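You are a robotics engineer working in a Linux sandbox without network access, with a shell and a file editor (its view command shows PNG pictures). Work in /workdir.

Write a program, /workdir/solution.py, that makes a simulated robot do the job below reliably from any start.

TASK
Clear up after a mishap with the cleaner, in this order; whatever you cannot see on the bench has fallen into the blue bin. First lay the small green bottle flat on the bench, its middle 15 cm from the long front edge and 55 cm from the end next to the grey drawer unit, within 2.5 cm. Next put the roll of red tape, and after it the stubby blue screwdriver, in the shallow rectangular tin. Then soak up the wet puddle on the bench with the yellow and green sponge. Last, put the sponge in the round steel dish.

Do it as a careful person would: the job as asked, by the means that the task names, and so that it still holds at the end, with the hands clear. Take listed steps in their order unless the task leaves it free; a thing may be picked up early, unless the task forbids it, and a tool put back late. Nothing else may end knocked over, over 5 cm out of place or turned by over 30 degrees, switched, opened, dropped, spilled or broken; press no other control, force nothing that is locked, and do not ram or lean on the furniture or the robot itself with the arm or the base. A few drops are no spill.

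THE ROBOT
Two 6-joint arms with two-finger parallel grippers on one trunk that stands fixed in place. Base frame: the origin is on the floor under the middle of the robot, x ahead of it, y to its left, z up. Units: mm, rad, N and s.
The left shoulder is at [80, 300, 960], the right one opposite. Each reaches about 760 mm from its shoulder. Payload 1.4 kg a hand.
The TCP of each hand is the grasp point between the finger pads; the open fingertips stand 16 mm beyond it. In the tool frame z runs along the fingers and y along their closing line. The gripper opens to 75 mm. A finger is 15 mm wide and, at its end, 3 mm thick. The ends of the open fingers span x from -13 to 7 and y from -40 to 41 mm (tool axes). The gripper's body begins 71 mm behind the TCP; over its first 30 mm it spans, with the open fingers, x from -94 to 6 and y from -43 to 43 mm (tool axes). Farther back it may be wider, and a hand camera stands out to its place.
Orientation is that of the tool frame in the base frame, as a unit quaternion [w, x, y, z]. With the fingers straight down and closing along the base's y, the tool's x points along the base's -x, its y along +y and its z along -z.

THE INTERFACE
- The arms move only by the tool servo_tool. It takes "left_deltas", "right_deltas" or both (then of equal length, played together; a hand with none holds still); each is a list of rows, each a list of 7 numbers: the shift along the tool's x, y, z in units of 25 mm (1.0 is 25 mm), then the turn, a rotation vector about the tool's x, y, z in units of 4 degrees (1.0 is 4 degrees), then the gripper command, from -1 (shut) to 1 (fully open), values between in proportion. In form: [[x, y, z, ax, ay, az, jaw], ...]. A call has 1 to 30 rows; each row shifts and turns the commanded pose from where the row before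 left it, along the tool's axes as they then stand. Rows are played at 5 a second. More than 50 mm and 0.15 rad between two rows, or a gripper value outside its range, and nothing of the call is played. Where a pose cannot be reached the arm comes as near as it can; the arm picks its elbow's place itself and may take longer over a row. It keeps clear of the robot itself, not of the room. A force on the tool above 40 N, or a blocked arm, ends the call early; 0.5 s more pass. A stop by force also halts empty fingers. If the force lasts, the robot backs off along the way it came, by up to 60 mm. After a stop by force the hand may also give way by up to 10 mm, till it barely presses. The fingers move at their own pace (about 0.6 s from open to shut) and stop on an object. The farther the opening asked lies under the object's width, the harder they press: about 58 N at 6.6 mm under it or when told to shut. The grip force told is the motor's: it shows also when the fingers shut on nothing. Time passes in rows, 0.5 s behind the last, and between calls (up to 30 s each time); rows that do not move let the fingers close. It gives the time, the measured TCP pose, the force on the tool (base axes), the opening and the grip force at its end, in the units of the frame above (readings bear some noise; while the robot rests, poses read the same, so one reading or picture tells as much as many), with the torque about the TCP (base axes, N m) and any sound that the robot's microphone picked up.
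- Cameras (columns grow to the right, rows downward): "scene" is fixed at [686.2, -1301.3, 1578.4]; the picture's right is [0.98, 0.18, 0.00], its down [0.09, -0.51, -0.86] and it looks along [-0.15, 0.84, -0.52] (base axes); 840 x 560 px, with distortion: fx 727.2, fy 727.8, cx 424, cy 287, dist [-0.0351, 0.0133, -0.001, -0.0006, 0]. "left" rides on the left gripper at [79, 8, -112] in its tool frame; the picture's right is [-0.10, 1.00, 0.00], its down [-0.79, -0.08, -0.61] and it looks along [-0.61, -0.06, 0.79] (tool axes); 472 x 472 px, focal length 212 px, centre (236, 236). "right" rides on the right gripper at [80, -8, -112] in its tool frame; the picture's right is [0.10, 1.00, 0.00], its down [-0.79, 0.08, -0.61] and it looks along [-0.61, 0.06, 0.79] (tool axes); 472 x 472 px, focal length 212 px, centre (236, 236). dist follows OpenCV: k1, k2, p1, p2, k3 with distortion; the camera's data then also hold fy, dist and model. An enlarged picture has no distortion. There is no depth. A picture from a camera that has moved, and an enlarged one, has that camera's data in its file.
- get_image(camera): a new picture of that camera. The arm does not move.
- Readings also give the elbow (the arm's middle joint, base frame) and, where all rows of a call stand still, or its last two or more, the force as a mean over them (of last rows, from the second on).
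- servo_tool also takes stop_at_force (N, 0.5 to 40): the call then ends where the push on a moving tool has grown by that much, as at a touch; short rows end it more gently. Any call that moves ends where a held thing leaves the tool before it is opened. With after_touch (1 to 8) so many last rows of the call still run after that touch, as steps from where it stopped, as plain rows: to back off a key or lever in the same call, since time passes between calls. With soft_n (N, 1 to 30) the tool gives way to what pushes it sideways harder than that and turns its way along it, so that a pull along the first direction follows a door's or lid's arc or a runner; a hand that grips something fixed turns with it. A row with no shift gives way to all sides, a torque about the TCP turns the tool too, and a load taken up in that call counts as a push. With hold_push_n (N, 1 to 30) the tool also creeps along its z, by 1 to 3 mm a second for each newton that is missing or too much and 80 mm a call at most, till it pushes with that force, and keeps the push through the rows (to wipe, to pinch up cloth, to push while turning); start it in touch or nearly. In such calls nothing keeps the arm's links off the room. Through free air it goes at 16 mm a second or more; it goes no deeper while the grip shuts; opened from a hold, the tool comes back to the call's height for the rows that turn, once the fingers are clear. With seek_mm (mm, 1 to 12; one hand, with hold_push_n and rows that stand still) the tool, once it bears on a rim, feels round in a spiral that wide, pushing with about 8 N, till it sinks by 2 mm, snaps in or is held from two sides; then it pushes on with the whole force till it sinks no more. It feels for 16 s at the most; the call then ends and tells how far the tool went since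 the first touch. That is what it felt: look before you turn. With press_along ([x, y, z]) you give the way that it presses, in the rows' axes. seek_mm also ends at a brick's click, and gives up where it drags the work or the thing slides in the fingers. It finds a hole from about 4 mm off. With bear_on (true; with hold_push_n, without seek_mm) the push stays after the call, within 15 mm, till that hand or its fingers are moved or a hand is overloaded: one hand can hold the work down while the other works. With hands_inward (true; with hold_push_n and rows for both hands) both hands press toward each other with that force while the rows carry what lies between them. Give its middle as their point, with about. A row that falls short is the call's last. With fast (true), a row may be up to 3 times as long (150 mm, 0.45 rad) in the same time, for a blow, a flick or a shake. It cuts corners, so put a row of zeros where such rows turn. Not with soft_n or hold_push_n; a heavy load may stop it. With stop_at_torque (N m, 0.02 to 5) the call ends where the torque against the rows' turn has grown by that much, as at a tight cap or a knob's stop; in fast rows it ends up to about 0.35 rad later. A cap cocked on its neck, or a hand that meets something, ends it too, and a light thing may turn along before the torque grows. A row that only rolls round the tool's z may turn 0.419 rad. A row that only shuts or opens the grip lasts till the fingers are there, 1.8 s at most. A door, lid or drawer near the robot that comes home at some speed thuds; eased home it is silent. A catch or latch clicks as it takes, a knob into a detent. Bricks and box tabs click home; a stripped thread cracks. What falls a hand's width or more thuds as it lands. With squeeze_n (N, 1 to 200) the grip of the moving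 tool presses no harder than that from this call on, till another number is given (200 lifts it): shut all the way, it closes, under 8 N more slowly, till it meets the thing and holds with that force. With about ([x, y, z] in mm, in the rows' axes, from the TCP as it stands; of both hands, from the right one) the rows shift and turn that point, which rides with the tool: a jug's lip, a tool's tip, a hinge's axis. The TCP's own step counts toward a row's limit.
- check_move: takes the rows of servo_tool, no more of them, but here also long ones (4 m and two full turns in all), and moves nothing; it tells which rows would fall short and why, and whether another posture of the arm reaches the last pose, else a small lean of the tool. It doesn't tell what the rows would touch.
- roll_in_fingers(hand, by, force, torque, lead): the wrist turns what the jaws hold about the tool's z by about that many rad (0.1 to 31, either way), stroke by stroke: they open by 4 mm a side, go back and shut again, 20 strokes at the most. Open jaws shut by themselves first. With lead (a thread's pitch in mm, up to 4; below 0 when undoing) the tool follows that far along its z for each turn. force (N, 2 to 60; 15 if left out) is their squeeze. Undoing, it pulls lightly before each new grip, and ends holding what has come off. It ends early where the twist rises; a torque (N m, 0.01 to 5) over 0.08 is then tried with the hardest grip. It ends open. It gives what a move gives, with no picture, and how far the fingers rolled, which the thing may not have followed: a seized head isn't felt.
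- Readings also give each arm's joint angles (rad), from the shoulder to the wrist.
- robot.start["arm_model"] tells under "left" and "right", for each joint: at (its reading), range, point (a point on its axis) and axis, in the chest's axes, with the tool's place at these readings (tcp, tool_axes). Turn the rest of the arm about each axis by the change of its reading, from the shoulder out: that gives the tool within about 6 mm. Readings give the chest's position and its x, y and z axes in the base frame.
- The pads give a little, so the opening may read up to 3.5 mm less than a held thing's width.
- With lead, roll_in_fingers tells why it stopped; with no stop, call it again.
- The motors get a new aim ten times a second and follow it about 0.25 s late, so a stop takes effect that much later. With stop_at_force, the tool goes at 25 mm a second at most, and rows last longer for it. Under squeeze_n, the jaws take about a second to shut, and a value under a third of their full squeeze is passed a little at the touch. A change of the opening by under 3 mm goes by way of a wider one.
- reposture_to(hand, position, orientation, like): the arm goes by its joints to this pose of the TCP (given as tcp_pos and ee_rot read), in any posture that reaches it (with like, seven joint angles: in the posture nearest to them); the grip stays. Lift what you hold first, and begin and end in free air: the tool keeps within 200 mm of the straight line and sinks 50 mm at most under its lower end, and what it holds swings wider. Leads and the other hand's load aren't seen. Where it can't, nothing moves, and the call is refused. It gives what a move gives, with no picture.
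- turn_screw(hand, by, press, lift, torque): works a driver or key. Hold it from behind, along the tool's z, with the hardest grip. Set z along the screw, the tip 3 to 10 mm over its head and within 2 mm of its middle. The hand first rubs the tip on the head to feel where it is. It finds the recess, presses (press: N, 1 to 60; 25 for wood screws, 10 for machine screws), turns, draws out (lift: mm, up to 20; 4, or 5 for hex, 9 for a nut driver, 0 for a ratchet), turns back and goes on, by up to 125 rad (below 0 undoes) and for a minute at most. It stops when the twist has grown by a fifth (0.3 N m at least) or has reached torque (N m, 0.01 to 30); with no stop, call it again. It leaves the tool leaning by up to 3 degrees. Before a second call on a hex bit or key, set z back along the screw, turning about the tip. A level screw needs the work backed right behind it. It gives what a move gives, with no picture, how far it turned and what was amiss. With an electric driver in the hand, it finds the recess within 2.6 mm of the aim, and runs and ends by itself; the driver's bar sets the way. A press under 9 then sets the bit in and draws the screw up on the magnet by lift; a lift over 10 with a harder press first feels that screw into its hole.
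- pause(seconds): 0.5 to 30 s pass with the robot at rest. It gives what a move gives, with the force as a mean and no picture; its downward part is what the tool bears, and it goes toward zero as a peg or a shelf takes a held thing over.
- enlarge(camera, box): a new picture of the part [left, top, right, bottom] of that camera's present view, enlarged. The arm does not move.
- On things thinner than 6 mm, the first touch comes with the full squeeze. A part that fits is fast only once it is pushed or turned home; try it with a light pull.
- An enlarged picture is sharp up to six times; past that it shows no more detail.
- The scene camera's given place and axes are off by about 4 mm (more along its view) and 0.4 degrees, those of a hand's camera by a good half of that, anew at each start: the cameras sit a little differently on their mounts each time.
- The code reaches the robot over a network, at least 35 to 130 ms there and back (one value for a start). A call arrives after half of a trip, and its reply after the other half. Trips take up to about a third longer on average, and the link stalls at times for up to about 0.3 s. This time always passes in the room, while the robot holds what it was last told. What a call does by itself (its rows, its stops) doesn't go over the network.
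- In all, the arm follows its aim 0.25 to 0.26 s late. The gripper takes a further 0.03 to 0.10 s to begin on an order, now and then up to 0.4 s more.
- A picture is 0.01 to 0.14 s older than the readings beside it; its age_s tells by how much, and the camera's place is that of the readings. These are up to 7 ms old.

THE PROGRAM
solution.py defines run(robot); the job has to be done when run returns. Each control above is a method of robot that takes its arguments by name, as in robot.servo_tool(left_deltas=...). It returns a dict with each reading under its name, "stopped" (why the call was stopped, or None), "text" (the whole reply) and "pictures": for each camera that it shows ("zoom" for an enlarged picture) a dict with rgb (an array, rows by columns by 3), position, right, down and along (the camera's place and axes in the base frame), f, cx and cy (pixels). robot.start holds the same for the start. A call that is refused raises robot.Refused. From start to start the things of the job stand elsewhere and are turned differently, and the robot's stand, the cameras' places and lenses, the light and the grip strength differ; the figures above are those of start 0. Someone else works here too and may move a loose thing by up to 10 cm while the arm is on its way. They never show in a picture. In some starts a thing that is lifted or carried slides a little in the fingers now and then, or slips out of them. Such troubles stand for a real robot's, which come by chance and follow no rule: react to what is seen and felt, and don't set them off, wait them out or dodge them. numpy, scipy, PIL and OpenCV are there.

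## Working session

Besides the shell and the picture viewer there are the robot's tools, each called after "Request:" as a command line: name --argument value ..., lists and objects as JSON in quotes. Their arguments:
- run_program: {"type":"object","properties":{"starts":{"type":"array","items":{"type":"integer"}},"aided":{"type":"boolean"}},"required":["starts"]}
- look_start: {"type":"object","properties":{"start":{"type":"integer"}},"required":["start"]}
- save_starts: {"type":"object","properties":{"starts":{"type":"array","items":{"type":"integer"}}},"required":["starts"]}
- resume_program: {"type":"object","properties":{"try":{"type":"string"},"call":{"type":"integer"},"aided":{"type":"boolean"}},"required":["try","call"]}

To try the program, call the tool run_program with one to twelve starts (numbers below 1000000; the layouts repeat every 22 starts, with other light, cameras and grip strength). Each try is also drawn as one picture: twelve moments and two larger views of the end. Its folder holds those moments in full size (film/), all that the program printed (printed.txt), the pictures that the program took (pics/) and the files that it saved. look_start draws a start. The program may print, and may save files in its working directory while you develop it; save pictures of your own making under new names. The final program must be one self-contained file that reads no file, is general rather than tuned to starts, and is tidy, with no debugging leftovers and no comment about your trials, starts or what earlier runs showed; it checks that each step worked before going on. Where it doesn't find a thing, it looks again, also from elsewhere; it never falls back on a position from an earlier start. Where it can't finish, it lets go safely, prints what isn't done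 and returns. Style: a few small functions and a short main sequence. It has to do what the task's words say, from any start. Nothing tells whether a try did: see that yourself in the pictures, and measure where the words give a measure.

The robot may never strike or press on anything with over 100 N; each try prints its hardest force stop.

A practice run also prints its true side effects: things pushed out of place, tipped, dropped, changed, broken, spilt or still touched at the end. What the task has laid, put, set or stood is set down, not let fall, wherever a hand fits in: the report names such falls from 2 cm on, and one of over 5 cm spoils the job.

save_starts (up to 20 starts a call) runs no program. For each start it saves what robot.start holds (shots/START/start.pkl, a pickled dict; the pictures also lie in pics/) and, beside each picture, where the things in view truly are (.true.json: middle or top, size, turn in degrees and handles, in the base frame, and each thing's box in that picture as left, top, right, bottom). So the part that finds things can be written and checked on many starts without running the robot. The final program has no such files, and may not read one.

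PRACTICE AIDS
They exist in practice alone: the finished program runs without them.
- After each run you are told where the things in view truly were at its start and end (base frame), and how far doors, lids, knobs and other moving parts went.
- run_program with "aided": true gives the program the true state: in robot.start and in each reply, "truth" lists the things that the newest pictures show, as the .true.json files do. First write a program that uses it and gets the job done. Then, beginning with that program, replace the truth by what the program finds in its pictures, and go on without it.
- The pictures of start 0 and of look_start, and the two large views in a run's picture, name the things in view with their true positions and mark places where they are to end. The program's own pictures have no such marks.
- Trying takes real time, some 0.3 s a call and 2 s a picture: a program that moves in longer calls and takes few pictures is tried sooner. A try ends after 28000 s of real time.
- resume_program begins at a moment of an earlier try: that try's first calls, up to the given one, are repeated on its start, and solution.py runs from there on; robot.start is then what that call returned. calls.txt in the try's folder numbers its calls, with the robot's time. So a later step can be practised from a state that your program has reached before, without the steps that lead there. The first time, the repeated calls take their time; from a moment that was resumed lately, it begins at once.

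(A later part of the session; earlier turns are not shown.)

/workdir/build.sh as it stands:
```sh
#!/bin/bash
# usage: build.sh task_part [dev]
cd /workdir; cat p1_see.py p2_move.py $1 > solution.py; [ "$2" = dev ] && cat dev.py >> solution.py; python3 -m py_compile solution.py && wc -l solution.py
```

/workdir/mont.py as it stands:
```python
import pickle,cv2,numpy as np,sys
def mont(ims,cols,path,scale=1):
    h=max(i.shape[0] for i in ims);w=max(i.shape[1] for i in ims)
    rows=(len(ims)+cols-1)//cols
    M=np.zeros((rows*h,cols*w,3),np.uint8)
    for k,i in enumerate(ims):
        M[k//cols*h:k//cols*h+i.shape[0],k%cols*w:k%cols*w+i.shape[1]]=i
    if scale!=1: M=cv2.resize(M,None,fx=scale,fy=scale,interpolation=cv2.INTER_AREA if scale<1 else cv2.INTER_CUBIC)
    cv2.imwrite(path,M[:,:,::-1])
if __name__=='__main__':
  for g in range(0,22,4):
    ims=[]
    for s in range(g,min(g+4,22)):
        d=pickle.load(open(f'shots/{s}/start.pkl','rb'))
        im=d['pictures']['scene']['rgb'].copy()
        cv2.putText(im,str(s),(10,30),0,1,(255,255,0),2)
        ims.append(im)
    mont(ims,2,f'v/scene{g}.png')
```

```bash
cd /workdir && cat p3_task.py
```

```text
# ---------------------------------------------------------------- choosing grips and places
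# A spot is a row (x, y, z, yaw) for a thing's foot; a stance adds how the hand rolls about its x.

@dataclass
class Hold:
    thing: Thing
    grip: Grip
    flip: int   # 0 or 180: which way round the hand is
    pitch: int  # how far the hand leans, about the closing line
    shift: tuple = (0, 0, 0)  # how far the thing is seen to sit from where it was meant to

    def hand(self, stances):
        """The hand's pose for each stance."""
        yaw, roll = stances[..., 3], stances[..., 4]
        angles = np.stack([yaw + self.flip, roll, np.full_like(yaw, -self.pitch)], -1)
        axes = Rotation.from_euler("ZXY", angles, degrees=True).as_matrix() @ DOWN
        point = turn(yaw) @ np.subtract(self.grip.point, self.shift)
        return stances[..., :3] + point - self.grip.short * axes[..., 2], axes

    def cost(self, arm, stances, obstacles):
        """For each stance, how near the hand comes to the arm's limits, to other things and to the floor."""
        tcp, axes = self.hand(stances)
        stretch, spin = arm.spare_reach(tcp, axes)
        bodies = hand_bodies(self.grip.opening)
        lowest = (np.vstack(bodies) @ axes[:, 2].T).min(0) + tcp[:, 2] - stances[:, 2]
        cost = (10 * np.exp(-stretch / 6) + 10 * np.exp(-spin / 3) + 4 * np.exp(-lowest / 3)
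                + ((self.pitch - 22) / 25) ** 2 + (stances[:, 4] / 20) ** 2 + abs(self.grip.point[0]) / 10)
        able = cost < max(200, cost.min() * 2)
        near = obstacles[np.linalg.norm(obstacles - tcp.mean(0), axis=1) < 170 + np.ptp(tcp, axis=0).max()]
        cost[able] += 20 * np.exp(-gaps(bodies, tcp[able], axes[able], near) / 5)
        return cost

    def best_stance(self, arm, spots, costs, rolls, obstacles):
        """Cost and stance of the best of the spots, for the thing and the hand together."""
        stances = np.c_[np.repeat(spots, len(rolls), 0), np.tile(rolls, len(spots))]
        costs = np.repeat(costs, len(rolls)) + self.cost(arm, stances, obstacles)
        return costs.min(), stances[costs.argmin()]


def gaps(bodies, origins, axes, obstacles):
    """For each pose, the least distance from convex bodies to obstacle points; below 0 if they overlap."""
    local = ((obstacles - origins[:, None]) @ axes).astype(np.float32)
    hulls = (np.unique(ConvexHull(body).equations.round(3), axis=0).astype(np.float32) for body in bodies)
    return np.min([(local @ hull[:, :-1].T + hull[:, -1]).max(2).min(1, initial=99) for hull in hulls], 0)


def walls(but, drops=(0, 14, 35, 60)):
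    """Points round the top of each thing that stands about, and down its sides."""
    points = []
    for thing in (thing for thing in THINGS if thing.pose and thing is not but):
        for part in (thing.placed(part) for _, part in thing.form.parts):
            hull = np.array([(*p[:2], part[:, 2].max()) for p in part[ConvexHull(part[:, :2]).vertices]])
            points += [np.linspace(a, b, int(np.linalg.norm(b - a) / 7) + 1, endpoint=False) - drop * UP
                       for a, b in zip(hull, np.roll(hull, -1, 0)) for drop in drops]
    points = np.vstack(points)
    points = points[np.unique((points / 5).round(), axis=0, return_index=True)[1]]
    return points[points[:, 2] > BENCH_Z]


def spots_round(pose, xs, ys, yaws):
    """Spots on a grid in the frame of a pose."""
    local = box(xs, ys, [0], yaws)
    return np.c_[local[:, :3] @ turn(pose[1]).T + [*pose[0][:2], support_z(pose[0])], local[:, 3] + pose[1]]


@dataclass
class Errand:
    """A thing, the arm that moves it, and where it is to go."""
    arm: Arm
    thing: Thing
    spots: callable       # gives the spots that would do
    vessel: Thing = None
    avoid: tuple = ()     # arrays of further points to keep it off
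    slide: float = 12     # how high it is while it slides home in the vessel
    misses: int = 0       # picks in a row that went wrong

    def roomy_spots(self):
        """The spots, with a cost for how tight they are; on the bench, the best few of each yaw."""
        spots = self.spots()
        if self.vessel:
            return spots, np.zeros(len(spots))
        obstacles = np.vstack([walls(self.thing, [0]), *self.avoid])[:, :2]
        near = obstacles[cdist(obstacles, spots[:, :2]).min(1) < 110]
        room = gaps([self.thing.corners[:, :2]], spots[:, :2], turn(spots[:, 3])[:, :2, :2], near)
        by_yaw = [np.flatnonzero(spots[:, 3] == yaw) for yaw in np.unique(spots[:, 3])]
        best = np.concatenate([group[room[group].argsort()[-6:]] for group in by_yaw])
        return spots[best], 20 * np.exp(-room[best] / 15)

    def plan(self, holds):
        """Of (cost, stance at the pick, hold) in rising order, the best with a stance at the place added."""
        places, obstacles, best = self.roomy_spots(), walls(self.thing), (np.inf,)
        for pick_cost, pick, hold in holds:
            if pick_cost < best[0]:
                rolls = range(-24, 25, 6) if self.thing.symmetry == 360 else [0]
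                cost, place = hold.best_stance(self.arm, *places, rolls, obstacles)
                best = min(best, (pick_cost + cost, pick, hold, place), key=lambda plan: plan[0])
        note("plan", self, best)
        return best[1:]

    def place(self):
        """The best stance for the thing as it is held."""
        return self.plan([(0, None, self.arm.hold)])[2]


def ways_to_pick(arm, thing):
    """(cost, stance, hold) for each hold, the best first."""
    spots = spots_round(thing.pose, [0], [0], [0] if thing.symmetry else range(0, 360, 10))
    holds = [Hold(thing, *choice) for choice in product(thing.form.grips, (0, 180), range(0, 56, 5))]
    choices = spots, np.zeros(len(spots)), range(-27, 28, 3), walls(thing)
    return sorted([(*hold.best_stance(arm, *choices), hold) for hold in holds], key=lambda way: way[0])


# ---------------------------------------------------------------- looking, picking and placing

def tie_survey():
    pairs = [(a, b) for a, b in combinations(VIEWS, 2) if np.linalg.norm(a.tcp - b.tcp) < 450]
    for view in VIEWS:
        view.find_marks()
    links = [link for a, b in pairs for link in common_marks(b, [a], 60)]
    for view in VIEWS:
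        view.error = np.zeros(6)
    align(VIEWS, links, 4, 3)


def survey(left, right):
    """Look over the whole bench, tie the views together and find its edges and what stands on it."""
    for arm, bearings in ((right, (30, 0, -32)), (left, (-30, 0, 32))):
        for bearing in bearings:
            arm.go_above(arm.lookout(bearing), 230)
            arm.views.append(arm.view())
    VIEWS[:] = right.views + left.views
    tie_survey()
    EDGES.append(find_edge(np.array([1.0, 0, 0])))
    EDGES.append(find_edge(turn(-90) @ EDGES[0][0]))
    tie_survey()
    left.calibrate()
    right.calibrate()
    for thing, arm, views in ((BIN, right, VIEWS[:3]), (TIN, right, VIEWS[:3]),
                              (DISH, left, VIEWS[3:]), (SPONGE, left, [VIEWS[0], *VIEWS[3:]])):
        if not spot(thing, views, arm.lookout(0, 400), 330):
            find(arm, thing)


def find(arm, thing):
    """Look where a thing was, then in the bin, then all round; also renew the poses of its neighbours."""
    for point in [pose[0] for pose in (thing.pose, BIN.pose) if pose] + arm.search_points():
        arm.go_above(point, aside=(0, 0, 80, -80)[arm.setbacks % 4])
        view = arm.look()
        if spot(thing, [view], point, 150):
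            for other in THINGS:
                foot = (other.pose or BIN.pose or thing.pose)[0]
                if other is not thing and not arm.hold and np.linalg.norm(foot - thing.pose[0]) < 150:
                    spot(other, [view], foot, 110)
            return
    raise Unfinished(f"the {thing.name} is nowhere to be seen")


def pick_up(errand):
    """Come down on the thing, looking twice on the way, grip it and lift it. After a miss, aim a little aside."""
    arm, thing = errand.arm, errand.thing
    stance, hold, _ = errand.plan(ways_to_pick(arm, thing))
    arm.set_jaws(hold.grip.opening)
    arm.travel(*hold.hand(stance))
    for height in (45, 25):
        stance = follow(arm, thing, stance)
        tcp, axes = hold.hand(stance)
        tcp += (0, 4, -4)[errand.misses % 3] * axes[:, 1]
        arm.settle(tcp + height * (UP - axes[2, 1] * axes[:, 1]), axes)
    errand.misses += 1
    arm.lower(tcp, axes, 9)
    if thing is SPONGE and abs(stance[4]) > 10 > arm.spare_reach(tcp, axes)[0]:
        draw_nearer(arm, thing)
    arm.set_jaws(0, squeeze_n=hold.grip.squeeze)
    arm.hold, arm.load = hold, [(thing.placed(thing.corners) - tcp) @ axes]
    arm.check_hold()
    errand.misses = arm.setbacks = 0
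    arm.rise()
    arm.check_hold()


def draw_nearer(arm, thing):
    """Rolled jaws would tip a sponge at the limit of reach, so the open hand rakes it in."""
    tcp, axes = arm.pose()
    across = axes[:, 1] * [1, 1, 0]
    arm.settle(tcp + 55 * across * np.sign((arm.shoulder - tcp) @ across), axes, 6)
    raise Setback(f"the {thing.name} had to be drawn nearer")


def follow(arm, thing, stance):
    """The stance, moved along with a thing as a new view shows it. In the end the view from above wins."""
    foot, yaw = thing.pose
    if not confirm(thing, arm.look()) and arm.setbacks % 4 != 3:
        raise Setback(f"the {thing.name} is not where it was")
    return np.r_[thing.placed((stance[:3] - foot) @ turn(yaw)), stance[3] + thing.pose[1] - yaw, stance[4]]


def see_how_held(arm, stance):
    """A ring swivels as the jaws shut on its wall: see where it sits, as if it were down already."""
    hold, (tcp, axes), (goal, goal_axes) = arm.hold, arm.read_pose(), arm.hold.hand(stance)
    view, matches = arm.view(with_load=True), []
    for sunk in (-4, 0, 4):
        view.error = np.r_[goal + sunk * UP - tcp, Rotation.from_matrix(goal_axes @ axes.T).as_rotvec(degrees=True)]
        matches.append(refine(view, hold.thing, stance[:3], 0))
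    score, (foot, _) = max(matches, key=lambda match: match[0])
    if score > hold.thing.sure:
        hold.shift += (foot - stance[:3]) * [1, 1, 0] @ turn(stance[3])
    note("held", [(round(m[0], 2), ((m[1][0] - stance[:3]) @ turn(stance[3]))[:2]) for m in matches])


def set_down(errand):
    """Lower the held thing clear of a vessel's walls, slide it home, and let go if it is low enough."""
    arm, vessel, way_in = errand.arm, errand.vessel, np.zeros(3)
    if vessel:
        find(arm, vessel)
    stance = errand.place()
    tcp, axes = arm.hold.hand(stance)
    arm.travel(tcp, axes)
    arm.look()
    arm.settle(tcp + 60 * UP, axes)
    if vessel:
        stance = follow(arm, vessel, stance)
        way_in[:2] = turn(vessel.pose[1])[:2, :2] @ np.clip(-vessel.local(stance[:3])[:2], -9, 9)
    else:
        arm.look()
    if not errand.thing.symmetry:
        see_how_held(arm, stance)
    arm.check_hold()
    tcp, axes = arm.hold.hand(stance)
    arm.settle(tcp + way_in + 45 * UP, axes)
    arm.settle(tcp + way_in + (errand.slide + 3) * UP, axes, 8)
    if np.linalg.norm(way_in) > 5:
        arm.settle(tcp - way_in / 3 + (errand.slide - 3) * UP, axes, 4)
    arm.lower(tcp - way_in / 3 - 3 * UP, axes, 10 + 4 * arm.setbacks)
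    arm.let_go()
    errand.thing.pose, arm.setbacks = (stance[:3], stance[3]), 0


def run_errand(errand, arrived):
    """Pick and place till a look from above shows the thing in place; it grows less fussy with each go."""
    arm, placed = errand.arm, 0
    for _ in range(10):
        try:
            if not arm.hold:
                find(arm, errand.thing)
                if arrived(placed):
                    return
                pick_up(errand)
            set_down(errand)
            placed += 1
        except Setback as setback:
            arm.recover(setback)
    raise Unfinished(f"the {errand.thing.name} could not be put in its place")


# ---------------------------------------------------------------- the job

def bottle_goal():
    """Where the bottle's middle is to lie, and the yaw of the bench."""
    (front, front_offset), (end, end_offset) = EDGES
    point = front * (front_offset + GOAL_FROM_FRONT) + end * (end_offset + GOAL_FROM_END) + BENCH_Z * UP
    return point, np.degrees(np.arctan2(front[1], front[0]))


def off_goal(thing):
    return np.linalg.norm(thing.pose[0] - bottle_goal()[0])


def look_for_puddle(arms, views):
    puddle = find_puddle(views)
    for arm, point in [(arm, point) for arm in arms for point in arm.search_points()]:
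        if puddle is None:
            arm.go_above(point)
            puddle = find_puddle([arm.look()])
    if puddle is None:
        raise Unfinished("the puddle is nowhere to be seen")
    note("puddle", puddle)
    return puddle


def clear_sponge_away(arm, puddle):
    """A sponge that lies where the bottle is to go waits on a free part of the bench."""
    spots = spots_round(bottle_goal(), (-60, -30, 0), range(200, 481, 20), range(0, 360, 15))
    run_errand(Errand(arm, SPONGE, lambda: spots, avoid=(puddle[::10],)), lambda _: off_goal(SPONGE) > 170)
    arm.rest()


def lay_bottle(arm, puddle):
    """Aim a little wide of the puddle, to leave room for the sponge."""
    goal, yaw = bottle_goal()
    away = goal - puddle.mean(0)
    spots = spots_round((goal + 9 * away / np.linalg.norm(away), yaw), [0], [0], range(0, 360, 5))
    run_errand(Errand(arm, BOTTLE, lambda: spots, avoid=(puddle[::10],)),
               lambda placed: off_goal(BOTTLE) < min(13 + 2 * placed, 20))


def driver_spots(corners):
    """Spots with the handle in one of these corners of the tin and the shaft toward its other end."""
    return np.vstack([spots_round(TIN.pose, [35 * x], [17 * y], 90 + 90 * x + x * y * np.arange(-10, 41, 10))
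                      for x, y in corners])


def tin_tape(arm):
    """The screwdriver fits only with the tape right in the corner across from its handle."""
    if not DRIVER.pose:
        find(arm, DRIVER)
    handle = Errand(arm, DRIVER, lambda: driver_spots(box((-1, 1), (-1, 1))), TIN).plan(ways_to_pick(arm, DRIVER))[2]
    x, y, _ = -np.sign(TIN.local(handle[:3])) * TAPE_CORNER
    run_errand(Errand(arm, TAPE, lambda: spots_round(TIN.pose, [x], [y], range(0, 360, 10)), TIN),
               lambda placed: (abs(TIN.local(TAPE.pose[0]) - [x, y, 4]) < min(5 * placed ** 3, 60)).all()
               and inside(TIN, TAPE.pose[0], 25))


def tin_driver(arm):
    corner = -np.sign(TIN.local(TAPE.pose[0])[:2])
    run_errand(Errand(arm, DRIVER, lambda: driver_spots([corner]), TIN, slide=21),
               lambda _: inside(TIN, DRIVER.pose[0], 5))
    arm.rest()


def dab_stances(arm, wet, yaw):
    """A few stances that bring all wet points well under the sponge, as far as things nearby allow."""
    spots = spots_round((wet.mean(0), yaw), range(-60, 61, 3), range(-60, 61, 3), [0])
    stances, obstacles = np.c_[spots, np.zeros(len(spots))], walls(SPONGE)
    near = obstacles[np.linalg.norm(obstacles - wet.mean(0), axis=1) < 190]
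    room = gaps(hand_bodies(arm.read("opening")) + arm.load, *arm.hold.hand(stances), near)
    stances, room = stances[room >= min(8, room.max())], room[room >= min(8, room.max())]
    depth = (SPONGE.corners.max(0) - abs((wet[::3] - stances[:, None, :3]) @ turn(yaw)))[..., :2].min(2)
    covered = depth >= np.clip(depth.max(0) - 2, -6, 12)
    while covered.any():
        best = (covered.sum(1) + room / 200).argmax()
        note("dab", stances[best], "room %.0f" % room[best], covered[best].sum(), "of", covered.shape[1], "least depth %.0f" % depth.max(0).min())
        yield stances[best]
        covered = covered[:, ~covered[best]]


def dab(errand, wet):
    """Press the held sponge on the wet points, spot by spot."""
    arm, over = errand.arm, errand.place()
    arm.travel(*arm.hold.hand(over))
    arm.look()
    for stance in dab_stances(arm, wet, over[3]):
        tcp, axes = arm.hold.hand(stance)
        arm.settle(tcp + 18 * UP, axes)
        arm.press(5, 14)
        arm.check_hold()
        arm.move(arm.pose()[0] + 35 * UP, axes, 10)


def views_of(arm, puddle):
    """Two views, so that what the hand hides in one shows in the other."""
    for aside in (0, 150):
        arm.go_above(puddle.mean(0), 170, aside)
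        yield arm.look()


def still_wet(arm, puddle):
    """The points in and about the puddle's place that look wet."""
    points = grid(puddle.mean(0), 150, 2, BENCH_Z)
    level = wetness(list(views_of(arm, puddle)), points, 12)
    near = cdist(points.reshape(-1, 3), puddle[::10]).min(1).reshape(level.shape) < 50
    wet = cv2.morphologyEx((near & (level > 0.23)).astype(np.uint8), cv2.MORPH_OPEN, np.ones((3, 3)))
    note("wet", level, wet)
    return points[wet > 0]


def soak_up(arm, puddle):
    """See where the puddle has run to, and dab till no more than drops are left; the sponge stays in the hand."""
    wet = puddle = look_for_puddle([arm], list(views_of(arm, puddle)))
    errand = Errand(arm, SPONGE, lambda: spots_round((puddle.mean(0), 0), [0], [0], range(0, 360, 10)))
    for go in range(8):
        try:
            if not arm.hold:
                find(arm, SPONGE)
                pick_up(errand)
            dab(errand, wet)
            wet = still_wet(arm, puddle)
            if len(wet) <= 0.005 * go * len(puddle):
                return
        except Setback as setback:
            arm.recover(setback)
    raise Unfinished("the bench stays wet")


def dish_sponge(arm):
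    run_errand(Errand(arm, SPONGE, lambda: spots_round(DISH.pose, [0], [0], range(0, 360, 10)), DISH),
               lambda _: inside(DISH, SPONGE.pose[0], 45))
    arm.rest()


def check_bottle(arm, puddle):
    """A round bottle rolls at a touch, so look at it once more."""
    find(arm, BOTTLE)
    if off_goal(BOTTLE) > 20:
        lay_bottle(arm, puddle)
    arm.rest()


def run(robot):
    left, right = arms = Arm(robot, "left"), Arm(robot, "right")
    to_do = {"clear the bottle's place": lambda: clear_sponge_away(left, puddle),
             "lay the bottle flat": lambda: lay_bottle(right, puddle),
             "put the tape in the tin": lambda: tin_tape(right),
             "put the screwdriver in the tin": lambda: tin_driver(right),
             "soak up the puddle": lambda: soak_up(left, puddle),
             "put the sponge in the dish": lambda: dish_sponge(left),
             "check the bottle": lambda: check_bottle(right, puddle)}
    try:
        survey(left, right)
        puddle = look_for_puddle(arms, VIEWS)
        for name in list(to_do):
            to_do[name]()
            del to_do[name]
    except (Setback, Unfinished, robot.Refused) as trouble:
        print(f"Stopped, because {trouble}. Not done: {', '.join(to_do)}.")
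        for arm in arms:
            with suppress(Setback, robot.Refused):
                arm.give_up()
```

```bash
cd /workdir && ./build.sh p3_task.py dev && cat pud.py && cat t26.py && ls runs | tail -20
```

```text
1141 solution.py
# before/after crops of the puddle's place (as read; no truth needed except the bin place, given from dev.txt)
import sys,pickle,cv2,re,numpy as np
from mont import mont
ims=[]
for r in sys.argv[1:]:
    L=pickle.load(open(f'runs/{r}/log.pkl','rb'));D=open(f'runs/{r}/dev.txt').read()
    c=np.array([float(x) for x in re.search(r'puddle \(\d+, array\(\[([^\]]*)\]',D).group(1).split(',')])
    wet=int(re.findall(r'(\d+) wet',D)[-1]);idx=[i for i,l in enumerate(L) if l[0]=='get_image']
    for i in (idx[3],max(j for j in idx if j<wet),idx[-1]):
        P=L[i][2]['pictures'][L[i][1]['camera']];t=np.arange(-110,110,.9);x,y=np.meshgrid(t,-t,indexing='ij')
        q=(np.dstack([c[0]-x,c[1]+y,0*x+760])-P['position'])@np.array([P['right'],P['down'],P['along']]).T
        im=cv2.remap(P['rgb'],(q[...,:2]/q[...,2:]*P['f']+236).astype(np.float32),None,cv2.INTER_CUBIC)
        im=np.clip((im.astype(float)-np.median(im,(0,1)))*2.2+150,0,255).astype(np.uint8)
        cv2.putText(im,r.split('start')[1]+':'+str(i),(5,20),0,.6,(255,0,0),2);ims.append(im)
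mont(ims,6,'v/show.png',1.0)
from off import *
ims=[]
for run in sys.argv[2:]:
    R={r.i:r for r in raw(run)};ERR=pickle.load(open(f'runs/{run}/errs.pkl','rb'))[0]
    w=[int(l.split()[0]) for l in open(f'runs/{run}/dev.txt') if l.split()[1]=='wet'][0]
    ids=[i for i in R if i<=w][-2:]
    for th in VESSELS:
        c=[q.T[th] for q in R.values() if th in q.T][0];th.pose=(np.r_[c[0][:2],760],c[1])
    B=BIN.pose[0];EDGES[:]=[(np.array([1.,0,0]),B[0]-140),(np.array([0,-1.,0]),-(B[1]+760))]
    V=[View(R[i].picture,R[i].tcp,R[i].bodies,None,ERR[i],[]) for i in ids];pts=grid(B+[-40,270,0],150,2,760)
    lv=wetness(V,pts,float(sys.argv[1]));g=np.nan_to_num(lv*250+60,nan=0).clip(0,255).astype(np.uint8);im=np.dstack([g,g,g]);im[np.isnan(lv)]=(0,0,90)
    m=cv2.morphologyEx((lv>0.25).astype(np.uint8),cv2.MORPH_OPEN,np.ones((2,2)));im[m>0,1:]//=2
    im=cv2.resize(im[25:-25,25:-25],None,fx=2.5,fy=2.5,interpolation=cv2.INTER_NEAREST)
    im=np.ascontiguousarray(im.transpose(1,0,2)[::-1,::-1]);cv2.putText(im,run[1:].replace('_start',':'),(5,20),0,.6,(255,255,0),2);ims.append(im)
mont(ims,5,'v/show.png',1.0)
012_start22
013_start0
013_start16
013_start20
013_start22
013_start7
013_start9
014_start38
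014_start44
014_start47
014_start49
014_start54
014_start66
015_start38
015_start50
015_start52
015_start55
015_start56
015_start57
015_start88
```

Request:
run_program --starts '[50,55,1,2,4,14,15]' --aided true

```text
start 50: the program ran to its end; ended at 373 s after 205 calls; force stops 0; side effects: none; picture: runs/016_start50/film.png
truly, at the start (base frame, mm): cleaner bottle middle [484.0, -179.0, 786.0], turned -166.0 degrees; insulating tape middle [541.0, -118.0, 773.0], turned -90.0 degrees; cleaner tin middle [473.0, -377.0, 776.0], turned 173.0 degrees; stubby screwdriver middle [460.0, -90.0, 780.0], turned -90.0 degrees; sponge middle [644.0, 67.0, 776.0]; screw dish middle [528.0, 433.0, 781.0], turned 171.0 degrees; bottle cap middle [471.0, -129.0, 786.0], turned -166.0 degrees; core offcut middle [575.0, -211.0, 767.0], turned 8.0 degrees; steel bin middle [520.0, -130.0, 802.0], turned -90.0 degrees; core offcut middle [514.0, -40.0, 767.0], turned 109.0 degrees; copper coil middle [702.0, -310.0, 778.0], turned -125.0 degrees; choke core middle [706.0, -297.0, 778.0], turned -125.0 degrees; dust brush middle [700.0, 280.0, 768.0], turned -86.0 degrees; core offcut middle [574.0, -46.0, 767.0], turned -71.0 degrees; copper coil middle [716.0, -289.0, 778.0], turned -125.0 degrees; copper coil middle [715.0, -379.0, 778.0], turned -70.0 degrees
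truly, at the end (base frame, mm): cleaner bottle middle [535.0, 69.0, 782.0], turned 100.0 degrees; wide bench top top [600.0, -70.0, 760.0], turned -90.0 degrees; insulating tape middle [444.0, -386.0, 773.0], turned 71.0 degrees; cleaner tin middle [474.0, -374.0, 776.0], turned 178.0 degrees; stubby screwdriver middle [487.0, -357.0, 787.0], turned -174.0 degrees; sponge middle [528.0, 433.0, 790.0]; screw dish middle [528.0, 433.0, 781.0], turned 172.0 degrees; scrap scale tare button middle [704.0, 460.0, 779.0], slid to -0.0 (shut 0.0, open 2.0); choke core middle [715.0, -392.0, 778.0], turned -70.0 degrees; copper coil middle [715.0, -379.0, 778.0], turned -70.0 degrees; copper coil middle [723.0, -402.0, 778.0], turned -70.0 degrees; steel bin middle [520.0, -130.0, 802.0], turned -90.0 degrees; copper coil middle [702.0, -310.0, 778.0], turned -125.0 degrees; choke core middle [706.0, -297.0, 778.0], turned -125.0 degrees; dust brush middle [700.0, 280.0, 768.0], turned -86.0 degrees; copper coil middle [716.0, -289.0, 778.0], turned -125.0 degrees
truly, parts that move: scrap scale tare button slides from 0 (shut) to 2 (open) mm: -0 at the start, -0 to -0 on the way, -0 at the end; supply rocker switch turns from -11 (shut) to 11 (open) degrees: -11 at the start, -11 to -11 on the way, -11 at the end; dead supply fan wheel turns from 0 (shut) to 360 (open) degrees: 0 at the start, 0 to 0 on the way, 0 at the end; supply fan wheel turns from 0 (shut) to 360 (open) degrees: 0 at the start, 0 to 0 on the way, 0 at the end

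start 55: the program ran to its end; ended at 65 s after 32 calls; force stops 0; side effects: none; picture: runs/016_start55/film.png
truly, at the start (base frame, mm): cleaner bottle middle [534.0, -229.0, 786.0], turned -166.0 degrees; wide bench top top [650.0, -120.0, 760.0], turned -90.0 degrees; insulating tape middle [591.0, -168.0, 773.0], turned -90.0 degrees; cleaner tin middle [500.0, -438.0, 776.0], turned -141.0 degrees; stubby screwdriver middle [510.0, -140.0, 780.0], turned -90.0 degrees; sponge middle [688.0, 33.0, 776.0]; screw dish middle [581.0, 340.0, 781.0], turned -171.0 degrees; bottle cap middle [521.0, -179.0, 786.0], turned -166.0 degrees; steel bin middle [570.0, -180.0, 802.0], turned -90.0 degrees; core offcut middle [625.0, -261.0, 767.0], turned 8.0 degrees; core offcut middle [564.0, -90.0, 767.0], turned 109.0 degrees; core offcut middle [624.0, -96.0, 767.0], turned -71.0 degrees; choke core middle [756.0, -347.0, 778.0], turned -125.0 degrees; copper coil middle [752.0, -360.0, 778.0], turned -125.0 degrees; dust brush middle [750.0, 230.0, 768.0], turned -86.0 degrees; copper coil middle [766.0, -339.0, 778.0], turned -125.0 degrees
truly, at the end (base frame, mm): cleaner bottle middle [534.0, -229.0, 786.0], turned -166.0 degrees; wide bench top top [650.0, -120.0, 760.0], turned -90.0 degrees; insulating tape middle [591.0, -168.0, 773.0], turned -90.0 degrees; cleaner tin middle [500.0, -438.0, 776.0], turned -141.0 degrees; stubby screwdriver middle [510.0, -140.0, 780.0], turned -90.0 degrees; sponge middle [688.0, 33.0, 776.0]; screw dish middle [581.0, 340.0, 781.0], turned -171.0 degrees; scrap scale tare button middle [754.0, 410.0, 779.0], slid to -0.0 (shut 0.0, open 2.0); bottle cap middle [521.0, -179.0, 786.0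], turned -166.0 degrees; core offcut middle [625.0, -261.0, 767.0], turned 8.0 degrees; steel bin middle [570.0, -180.0, 802.0], turned -90.0 degrees; choke core middle [765.0, -442.0, 778.0], turned -70.0 degrees; copper coil middle [765.0, -429.0, 778.0], turned -70.0 degrees
truly, parts that move: supply rocker switch turns from -11 (shut) to 11 (open) degrees: -11 at the start, -11 to -11 on the way, -11 at the end; scrap scale tare button slides from 0 (shut) to 2 (open) mm: -0 at the start, -0 to -0 on the way, -0 at the end
Stopped, because the sponge is nowhere to be seen. Not done: clear the bottle's place, lay the bottle flat, put the tape in the tin, put the screwdriver in the tin, soak up the puddle, put the sponge in the dish, check the bottle.

start 1: the program ran to its end; ended at 431 s after 246 calls; force stops 0; side effects: none; picture: runs/016_start1/film.png
truly, at the start (base frame, mm): cleaner bottle middle [484.0, -229.0, 786.0], turned -166.0 degrees; insulating tape middle [541.0, -168.0, 773.0], turned -90.0 degrees; cleaner tin middle [510.0, -471.0, 776.0], turned 146.0 degrees; stubby screwdriver middle [460.0, -140.0, 780.0], turned -90.0 degrees; sponge middle [619.0, 39.0, 776.0]; screw dish middle [478.0, 295.0, 781.0], turned 92.0 degrees; bottle cap middle [471.0, -179.0, 786.0], turned -166.0 degrees; steel bin middle [520.0, -180.0, 802.0], turned -90.0 degrees; core offcut middle [575.0, -261.0, 767.0], turned 8.0 degrees; core offcut middle [514.0, -90.0, 767.0], turned 109.0 degrees; choke core middle [706.0, -347.0, 778.0], turned -125.0 degrees; copper coil middle [702.0, -360.0, 778.0], turned -125.0 degrees; dust brush middle [700.0, 230.0, 768.0], turned -86.0 degrees; copper coil middle [716.0, -339.0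, 778.0], turned -125.0 degrees; steel yoke middle [731.0, -365.0, 778.0], turned -125.0 degrees; copper coil middle [715.0, -429.0, 778.0], turned -70.0 degrees
truly, at the end (base frame, mm): cleaner bottle middle [535.0, 33.0, 781.0], turned 105.0 degrees; wide bench top top [600.0, -120.0, 760.0], turned -90.0 degrees; insulating tape middle [515.0, -487.0, 773.0], turned -108.0 degrees; cleaner tin middle [500.0, -463.0, 776.0], turned 148.0 degrees; stubby screwdriver middle [489.0, -452.0, 788.0], turned -71.0 degrees; sponge middle [476.0, 297.0, 790.0]; screw dish middle [478.0, 295.0, 781.0], turned 92.0 degrees; core offcut middle [575.0, -261.0, 767.0], turned 8.0 degrees; steel bin middle [520.0, -180.0, 802.0], turned -90.0 degrees; copper coil middle [702.0, -360.0, 778.0], turned -125.0 degrees; choke core middle [706.0, -347.0, 778.0], turned -125.0 degrees; choke core middle [715.0, -442.0, 778.0], turned -70.0 degrees; copper coil middle [715.0, -429.0, 778.0], turned -70.0 degrees; copper coil middle [716.0, -339.0, 778.0], turned -125.0 degrees; copper coil middle [723.0, -452.0, 778.0], turned -70.0 degrees; steel yoke middle [731.0, -365.0, 778.0], turned -125.0 degrees
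truly, parts that move: supply rocker switch turns from -11 (shut) to 11 (open) degrees: -11 at the start, -11 to -11 on the way, -11 at the end; dead supply fan wheel turns from 0 (shut) to 360 (open) degrees: 0 at the start, 0 to 0 on the way, 0 at the end; scrap scale tare button slides from 0 (shut) to 2 (open) mm: -0 at the start, -0 to -0 on the way, -0 at the end; supply fan wheel turns from 0 (shut) to 360 (open) degrees: 0 at the start, 0 to 0 on the way, 0 at the end
Trying again, because something is under the right hand.

start 2: the program ran to its end; ended at 460 s after 255 calls; force stops 0; side effects: none; picture: runs/016_start2/film.png
truly, at the start (base frame, mm): cleaner bottle middle [484.0, -179.0, 786.0], turned -166.0 degrees; insulating tape middle [541.0, -118.0, 773.0], turned -90.0 degrees; cleaner tin middle [528.0, -404.0, 776.0], turned -110.0 degrees; stubby screwdriver middle [460.0, -90.0, 780.0], turned -90.0 degrees; sponge middle [630.0, 97.0, 776.0]; screw dish middle [451.0, 340.0, 781.0], turned 15.0 degrees; bottle cap middle [471.0, -129.0, 786.0], turned -166.0 degrees; core offcut middle [575.0, -211.0, 767.0], turned 8.0 degrees; steel bin middle [520.0, -130.0, 802.0], turned -90.0 degrees; core offcut middle [514.0, -40.0, 767.0], turned 109.0 degrees; copper coil middle [702.0, -310.0, 778.0], turned -125.0 degrees; choke core middle [706.0, -297.0, 778.0], turned -125.0 degrees; dust brush middle [700.0, 280.0, 768.0], turned -86.0 degrees; core offcut middle [574.0, -46.0, 767.0], turned -71.0 degrees; copper coil middle [716.0, -289.0, 778.0], turned -125.0 degrees; copper coil middle [715.0, -379.0, 778.0], turned -70.0 degrees
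truly, at the end (base frame, mm): cleaner bottle middle [532.0, 78.0, 782.0], turned 100.0 degrees; wide bench top top [600.0, -70.0, 760.0], turned -90.0 degrees; insulating tape middle [540.0, -394.0, 773.0], turned -19.0 degrees; cleaner tin middle [549.0, -423.0, 776.0], turned -93.0 degrees; stubby screwdriver middle [567.0, -433.0, 787.0], turned 87.0 degrees; sponge middle [453.0, 341.0, 790.0]; screw dish middle [451.0, 340.0, 781.0], turned 15.0 degrees; core offcut middle [575.0, -211.0, 767.0], turned 9.0 degrees; scrap scale tare button middle [704.0, 460.0, 779.0], slid to -0.0 (shut 0.0, open 2.0); choke core middle [715.0, -392.0, 778.0], turned -70.0 degrees; copper coil middle [715.0, -379.0, 778.0], turned -70.0 degrees; steel bin middle [520.0, -130.0, 802.0], turned -90.0 degrees; copper coil middle [702.0, -310.0, 778.0], turned -125.0 degrees; copper coil middle [723.0, -402.0, 778.0], turned -70.0 degrees; choke core middle [706.0, -297.0, 778.0], turned -125.0 degrees; copper coil middle [716.0, -289.0, 778.0], turned -125.0 degrees
truly, parts that move: supply rocker switch turns from -11 (shut) to 11 (open) degrees: -11 at the start, -11 to -11 on the way, -11 at the end; scrap scale tare button slides from 0 (shut) to 2 (open) mm: -0 at the start, -0 to -0 on the way, -0 at the end; supply fan wheel turns from 0 (shut) to 360 (open) degrees: 0 at the start, 0 to 0 on the way, 0 at the end
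Trying again, because something is under the right hand.
Trying again, because something is under the right hand.

start 4: the program ran to its end; ended at 364 s after 194 calls; force stops 0; side effects: none; picture: runs/016_start4/film.png
truly, at the start (base frame, mm): cleaner bottle middle [434.0, -179.0, 786.0], turned -166.0 degrees; wide bench top top [550.0, -70.0, 760.0], turned -90.0 degrees; insulating tape middle [491.0, -118.0, 773.0], turned -90.0 degrees; cleaner tin middle [526.0, -332.0, 776.0], turned -82.0 degrees; stubby screwdriver middle [410.0, -90.0, 780.0], turned -90.0 degrees; sponge middle [591.0, 75.0, 776.0]; screw dish middle [397.0, 353.0, 781.0], turned 17.0 degrees; core offcut middle [525.0, -211.0, 767.0], turned 8.0 degrees; bottle cap middle [421.0, -129.0, 786.0], turned -166.0 degrees; steel bin middle [470.0, -130.0, 802.0], turned -90.0 degrees; copper coil middle [652.0, -310.0, 778.0], turned -125.0 degrees; choke core middle [656.0, -297.0, 778.0], turned -125.0 degrees; dust brush middle [650.0, 280.0, 768.0], turned -86.0 degrees; copper coil middle [666.0, -289.0, 778.0], turned -125.0 degrees; core offcut middle [464.0, -40.0, 767.0], turned 109.0 degrees; copper coil middle [665.0, -379.0, 778.0], turned -70.0 degrees
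truly, at the end (base frame, mm): cleaner bottle middle [484.0, 84.0, 782.0], turned 105.0 degrees; wide bench top top [550.0, -70.0, 760.0], turned -90.0 degrees; insulating tape middle [544.0, -358.0, 773.0], turned -117.0 degrees; cleaner tin middle [528.0, -332.0, 776.0], turned -81.0 degrees; stubby screwdriver middle [524.0, -315.0, 787.0], turned -40.0 degrees; sponge middle [401.0, 353.0, 790.0]; screw dish middle [397.0, 353.0, 781.0], turned 17.0 degrees; scrap scale tare button middle [654.0, 460.0, 779.0], slid to -0.0 (shut 0.0, open 2.0); choke core middle [665.0, -392.0, 778.0], turned -70.0 degrees; copper coil middle [665.0, -379.0, 778.0], turned -70.0 degrees; core offcut middle [525.0, -211.0, 767.0], turned 8.0 degrees; copper coil middle [673.0, -402.0, 778.0], turned -70.0 degrees; copper coil middle [652.0, -310.0, 778.0], turned -125.0 degrees; choke core middle [656.0, -297.0, 778.0], turned -125.0 degrees; dust brush middle [650.0, 280.0, 768.0], turned -86.0 degrees; steel yoke middle [694.0, -381.0, 778.0], turned -70.0 degrees
truly, parts that move: supply rocker switch turns from -11 (shut) to 11 (open) degrees: -11 at the start, -11 to -11 on the way, -11 at the end; scrap scale tare button slides from 0 (shut) to 2 (open) mm: -0 at the start, -0 to -0 on the way, -0 at the end; dead supply fan wheel turns from 0 (shut) to 360 (open) degrees: 0 at the start, 0 to 0 on the way, 0 at the end; supply fan wheel turns from 0 (shut) to 360 (open) degrees: 0 at the start, 0 to 0 on the way, 0 at the end

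start 14: the program ran to its end; ended at 408 s after 227 calls; force stops 0; side effects: none; picture: runs/016_start14/film.png
truly, at the start (base frame, mm): cleaner bottle middle [534.0, -229.0, 786.0], turned -166.0 degrees; insulating tape middle [591.0, -168.0, 773.0], turned -90.0 degrees; cleaner tin middle [515.0, -372.0, 776.0], turned 171.0 degrees; stubby screwdriver middle [510.0, -140.0, 780.0], turned -90.0 degrees; sponge middle [642.0, 110.0, 776.0]; screw dish middle [586.0, 382.0, 781.0], turned 98.0 degrees; bottle cap middle [521.0, -179.0, 786.0], turned -166.0 degrees; steel bin middle [570.0, -180.0, 802.0], turned -90.0 degrees; core offcut middle [625.0, -261.0, 767.0], turned 8.0 degrees; core offcut middle [564.0, -90.0, 767.0], turned 109.0 degrees; core offcut middle [624.0, -96.0, 767.0], turned -71.0 degrees; copper coil middle [752.0, -360.0, 778.0], turned -125.0 degrees; dust brush middle [750.0, 230.0, 768.0], turned -86.0 degrees; copper coil middle [766.0, -339.0, 778.0], turned -125.0 degrees; scrap scale tare button middle [754.0, 410.0, 779.0], slid to -0.0 (shut 0.0, open 2.0); steel yoke middle [781.0, -365.0, 778.0], turned -125.0 degrees
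truly, at the end (base frame, mm): cleaner bottle middle [578.0, 44.0, 782.0], turned 110.0 degrees; wide bench top top [650.0, -120.0, 760.0], turned -90.0 degrees; insulating tape middle [544.0, -390.0, 773.0], turned -81.0 degrees; cleaner tin middle [518.0, -374.0, 776.0], turned 171.0 degrees; stubby screwdriver middle [501.0, -370.0, 787.0], turned -50.0 degrees; sponge middle [589.0, 384.0, 790.0]; screw dish middle [586.0, 382.0, 781.0], turned 98.0 degrees; core offcut middle [625.0, -261.0, 767.0], turned 8.0 degrees; steel bin middle [570.0, -180.0, 802.0], turned -90.0 degrees; scrap scale tare button middle [754.0, 410.0, 779.0], slid to -0.0 (shut 0.0, open 2.0); copper coil middle [752.0, -360.0, 778.0], turned -125.0 degrees; choke core middle [765.0, -442.0, 778.0], turned -70.0 degrees; copper coil middle [765.0, -429.0, 778.0], turned -70.0 degrees; copper coil middle [766.0, -339.0, 778.0], turned -125.0 degrees; copper coil middle [773.0, -452.0, 778.0], turned -70.0 degrees; steel yoke middle [781.0, -365.0, 778.0], turned -125.0 degrees
truly, parts that move: scrap scale tare button slides from 0 (shut) to 2 (open) mm: -0 at the start, -0 to -0 on the way, -0 at the end; supply rocker switch turns from -11 (shut) to 11 (open) degrees: -11 at the start, -11 to -11 on the way, -11 at the end; supply fan wheel turns from 0 (shut) to 360 (open) degrees: 0 at the start, 0 to 0 on the way, 0 at the end

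start 15: the program ran to its end; ended at 375 s after 208 calls; force stops 0; side effects: none; picture: runs/016_start15/film.png
truly, at the start (base frame, mm): cleaner bottle middle [484.0, -179.0, 786.0], turned -166.0 degrees; insulating tape middle [541.0, -118.0, 773.0], turned -90.0 degrees; cleaner tin middle [445.0, -399.0, 776.0], turned -107.0 degrees; stubby screwdriver middle [460.0, -90.0, 780.0], turned -90.0 degrees; sponge middle [626.0, 96.0, 776.0]; screw dish middle [493.0, 322.0, 781.0], turned -10.0 degrees; bottle cap middle [471.0, -129.0, 786.0], turned -166.0 degrees; core offcut middle [575.0, -211.0, 767.0], turned 8.0 degrees; steel bin middle [520.0, -130.0, 802.0], turned -90.0 degrees; core offcut middle [514.0, -40.0, 767.0], turned 109.0 degrees; copper coil middle [702.0, -310.0, 778.0], turned -125.0 degrees; choke core middle [706.0, -297.0, 778.0], turned -125.0 degrees; dust brush middle [700.0, 280.0, 768.0], turned -86.0 degrees; core offcut middle [574.0, -46.0, 767.0], turned -71.0 degrees; copper coil middle [716.0, -289.0, 778.0], turned -125.0 degrees; copper coil middle [715.0, -379.0, 778.0], turned -70.0 degrees
truly, at the end (base frame, mm): cleaner bottle middle [531.0, 78.0, 782.0], turned 100.0 degrees; wide bench top top [600.0, -70.0, 760.0], turned -90.0 degrees; insulating tape middle [436.0, -362.0, 773.0], turned -35.0 degrees; cleaner tin middle [439.0, -394.0, 776.0], turned -107.0 degrees; stubby screwdriver middle [447.0, -409.0, 787.0], turned 79.0 degrees; sponge middle [495.0, 322.0, 790.0]; screw dish middle [493.0, 322.0, 781.0], turned -9.0 degrees; core offcut middle [575.0, -211.0, 767.0], turned 9.0 degrees; choke core middle [715.0, -392.0, 778.0], turned -70.0 degrees; copper coil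 middle [715.0, -379.0, 778.0], turned -70.0 degrees; copper coil middle [702.0, -310.0, 778.0], turned -125.0 degrees; copper coil middle [723.0, -402.0, 778.0], turned -70.0 degrees; steel bin middle [520.0, -130.0, 802.0], turned -90.0 degrees; choke core middle [706.0, -297.0, 778.0], turned -125.0 degrees; copper coil middle [716.0, -289.0, 778.0], turned -125.0 degrees; steel yoke middle [744.0, -381.0, 778.0], turned -70.0 degrees
truly, parts that move: scrap scale tare button slides from 0 (shut) to 2 (open) mm: -0 at the start, -0 to -0 on the way, -0 at the end; supply rocker switch turns from -11 (shut) to 11 (open) degrees: -11 at the start, -11 to -11 on the way, -11 at the end; supply fan wheel turns from 0 (shut) to 360 (open) degrees: 0 at the start, 0 to 0 on the way, 0 at the end
```

```bash
cd /workdir && cat runs/016_start55/dev.txt | cut -c1-220; cat show.py; python3 show.py 016_start55 0:40 5 0.6
```

```text
  1 move r [ 399. -303.  898.] [-0. -0. -0.] d [ 0.  0. -2.] F [-0. -0. -2.] o 75.1 sp 34
  2 move r [ 384. -111.  991.] [ 30.   5. -10.] d [-0.  1.  1.] F [-6. -4. -5.] o 75.1 sp 4
  4 move r [ 438. -303.  989.] [  0.  -0. -10.] d [ 3. -3. -1.] F [-8. -1. -4.] o 75.1 sp -0
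  6 move r [ 374. -497.  989.] [-32.  -5.  -8.] d [-4.  2. -1.] F [-7.  4. -4.] o 75.1 sp 1
  8 move l [401. 301. 898.] [-0.  0. -0.] d [ 1.  0. -2.] F [ 0.  1. -2.] o 74.8 sp 35
  9 move l [384. 114. 992.] [-30.  -5.  -9.] d [-1.  2.  2.] F [-5.  3. -4.] o 74.8 sp 3
 11 move l [436. 300. 985.] [ -0.   0. -10.] d [ 1.  0. -5.] F [-9. -1. -5.] o 74.8 sp 3
 13 move l [378. 497. 992.] [32.  5. -8.] d [-0. -2.  2.] F [-3. -4. -3.] o 74.8 sp -1
 14 spot blue bin 0.67  [ 575. -178.] 90 err [5. 2.] 0 z802 tilt 0 
 14 spot tin 0.49  [ 503. -437.] 38 err [3. 1.] -0 z776 tilt 0 
 14 spot dish 0.37  [583. 344.] 0 err [2. 4.] 0 z781 tilt 0 
 14 spot sponge 0.41 LOW [691.  38.] 142 err [3. 5.] 2 z776 tilt None  forms 0.32 0.41 0.26 0.18 0.19 0.34 0.21 0.14
 15 move l [432. -23. 942.] [-42.  -9. -10.] d [13. 11.  2.] F [ 7. -6.  2.] o 74.8 sp -0
 16 look l [ 3.3 13.2 -5.6  3.3  2.3 -0.4] 707 120
 16 spot sponge 0.27 LOW [ 534. -256.] 105 err [-154. -289.] -35 z776 tilt None  forms 0.27 0.23
 17 move l [474.  42. 937.] [-32.  -7. -11.] d [-1.  1. -3.] F [-1.  1. -1.] o 74.8 sp 2
 18 look l [ 0.8 10.  -4.8  2.9  2.8 -0.6] 1076 120
 18 spot sponge 0.29 LOW [667.  35.] 45 err [-21.   2.] 85 z776 tilt None  forms 0.29 0.24
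 19 move l [543. 211. 944.] [-10.  -2. -13.] d [ 1. -4.  4.] F [10. -1.  3.] o 74.8 sp 1
 20 look l [-2.   4.6 -3.5  1.4  3.5 -0.7] 1226 120
 20 spot sponge 0.37 LOW [691.  36.] 140 err [3. 3.] 0 z776 tilt None  forms 0.37 0.26
 21 move l [542. 396. 937.] [ 12.   2. -12.] d [ 2. -6. -3.] F [-9. -2. -2.] o 74.8 sp 0
 22 look l [-2.1 -0.7 -1.  -0.3  3.6 -0.6] 1083 120
 22 spot sponge 0.20 LOW [695. 518.] 14 err [  7. 485.] 54 z776 tilt None  forms 0.19 0.20
 23 move l [469. 572. 939.] [ 34.   7. -10.] d [ 3. -2. -1.] F [-11.  -8.  -4.] o 74.8 sp -4
 24 look l [-0.2 -6.  -1.4 -1.9  2.9 -0.5] 620 120
 24 spot sponge 0.19 LOW [702. 570.] 25 err [ 14. 537.] 65 z776 tilt None  forms 0.19 0.18
 25 move l [425.  85. 955.] [-31.  -5.  -5.] d [ 9.  7. 15.] F [ 4. -2.  2.] o 74.8 sp 9
 26 look l [ 1.7  9.8 -1.2  2.8  2.8 -0.5] 1051 120
 26 spot sponge 0.06 LOW [ 464. -108.] 80 err [-224. -141.] -59 z776 tilt None  forms 0.06 0.04
 27 move l [475. 222. 940.] [-10.  -1.  -8.] d [ 1. -5.  0.] F [-2.  1.  1.] o 74.8 sp 24
 28 look l [-1.   4.3  0.3  1.4  3.3 -0.7] 1233 120
 28 spot sponge 0.20 LOW [645. 279.] -10 err [-43. 246.] 30 z776 tilt None  forms 0.19 0.20
 29 move l [472. 385. 940.] [12.  2. -8.] d [ 1. -3.  0.] F [-9. -3. -3.] o 74.8 sp 26
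 30 look l [-0.9 -1.4  0.7 -0.2  3.4 -0.6] 1207 120
 30 spot sponge 0.19 LOW [606. 516.] 15 err [-82. 483.] 55 z776 tilt None  forms 0.19 0.18
 31 move l [410. 530. 940.] [34.  4. -7.] d [ 2. -5. -0.] F [-4. -3. -1.] o 74.8 sp 25
 32 look l [ 0.9 -5.9  0.4 -1.8  2.9 -0.6] 611 120
 32 spot sponge 0.17 LOW [594. 523.] 33 err [-94. 490.] 73 z776 tilt None  forms 0.14 0.17
 32 PRINT Stopped, because the sponge is nowhere to be seen. Not done: clear the bottle's place, lay the bottle flat, put the tape in the tin, put the screwdriver in the tin, soak up the puddle, put the sponge in the dis
 32 cpu 25 MB 345
import sys,pickle,cv2
from mont import mont
L=pickle.load(open(f'runs/{sys.argv[1]}/log.pkl','rb'))
idx=[i for i,(n,k,o) in enumerate(L) if n=='get_image']
a=sys.argv[2]
if ':' in a: lo,hi=map(int,a.split(':')); sel=[i for i in idx if lo<=i<=hi]
else: sel=list(map(int,a.split(',')))
ims=[]
for i in sel:
    im=L[i][2]['pictures'][L[i][1]['camera']]['rgb'][:330].copy();cv2.putText(im,str(i),(5,22),0,.7,(255,255,0),2);ims.append(im)
mont(ims,int(sys.argv[3]) if len(sys.argv)>3 else 4,'v/show.png',float(sys.argv[4]) if len(sys.argv)>4 else 0.8);print(sel)
[3, 5, 7, 10, 12, 14, 16, 18, 20, 22, 24, 26, 28, 30, 32]
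```

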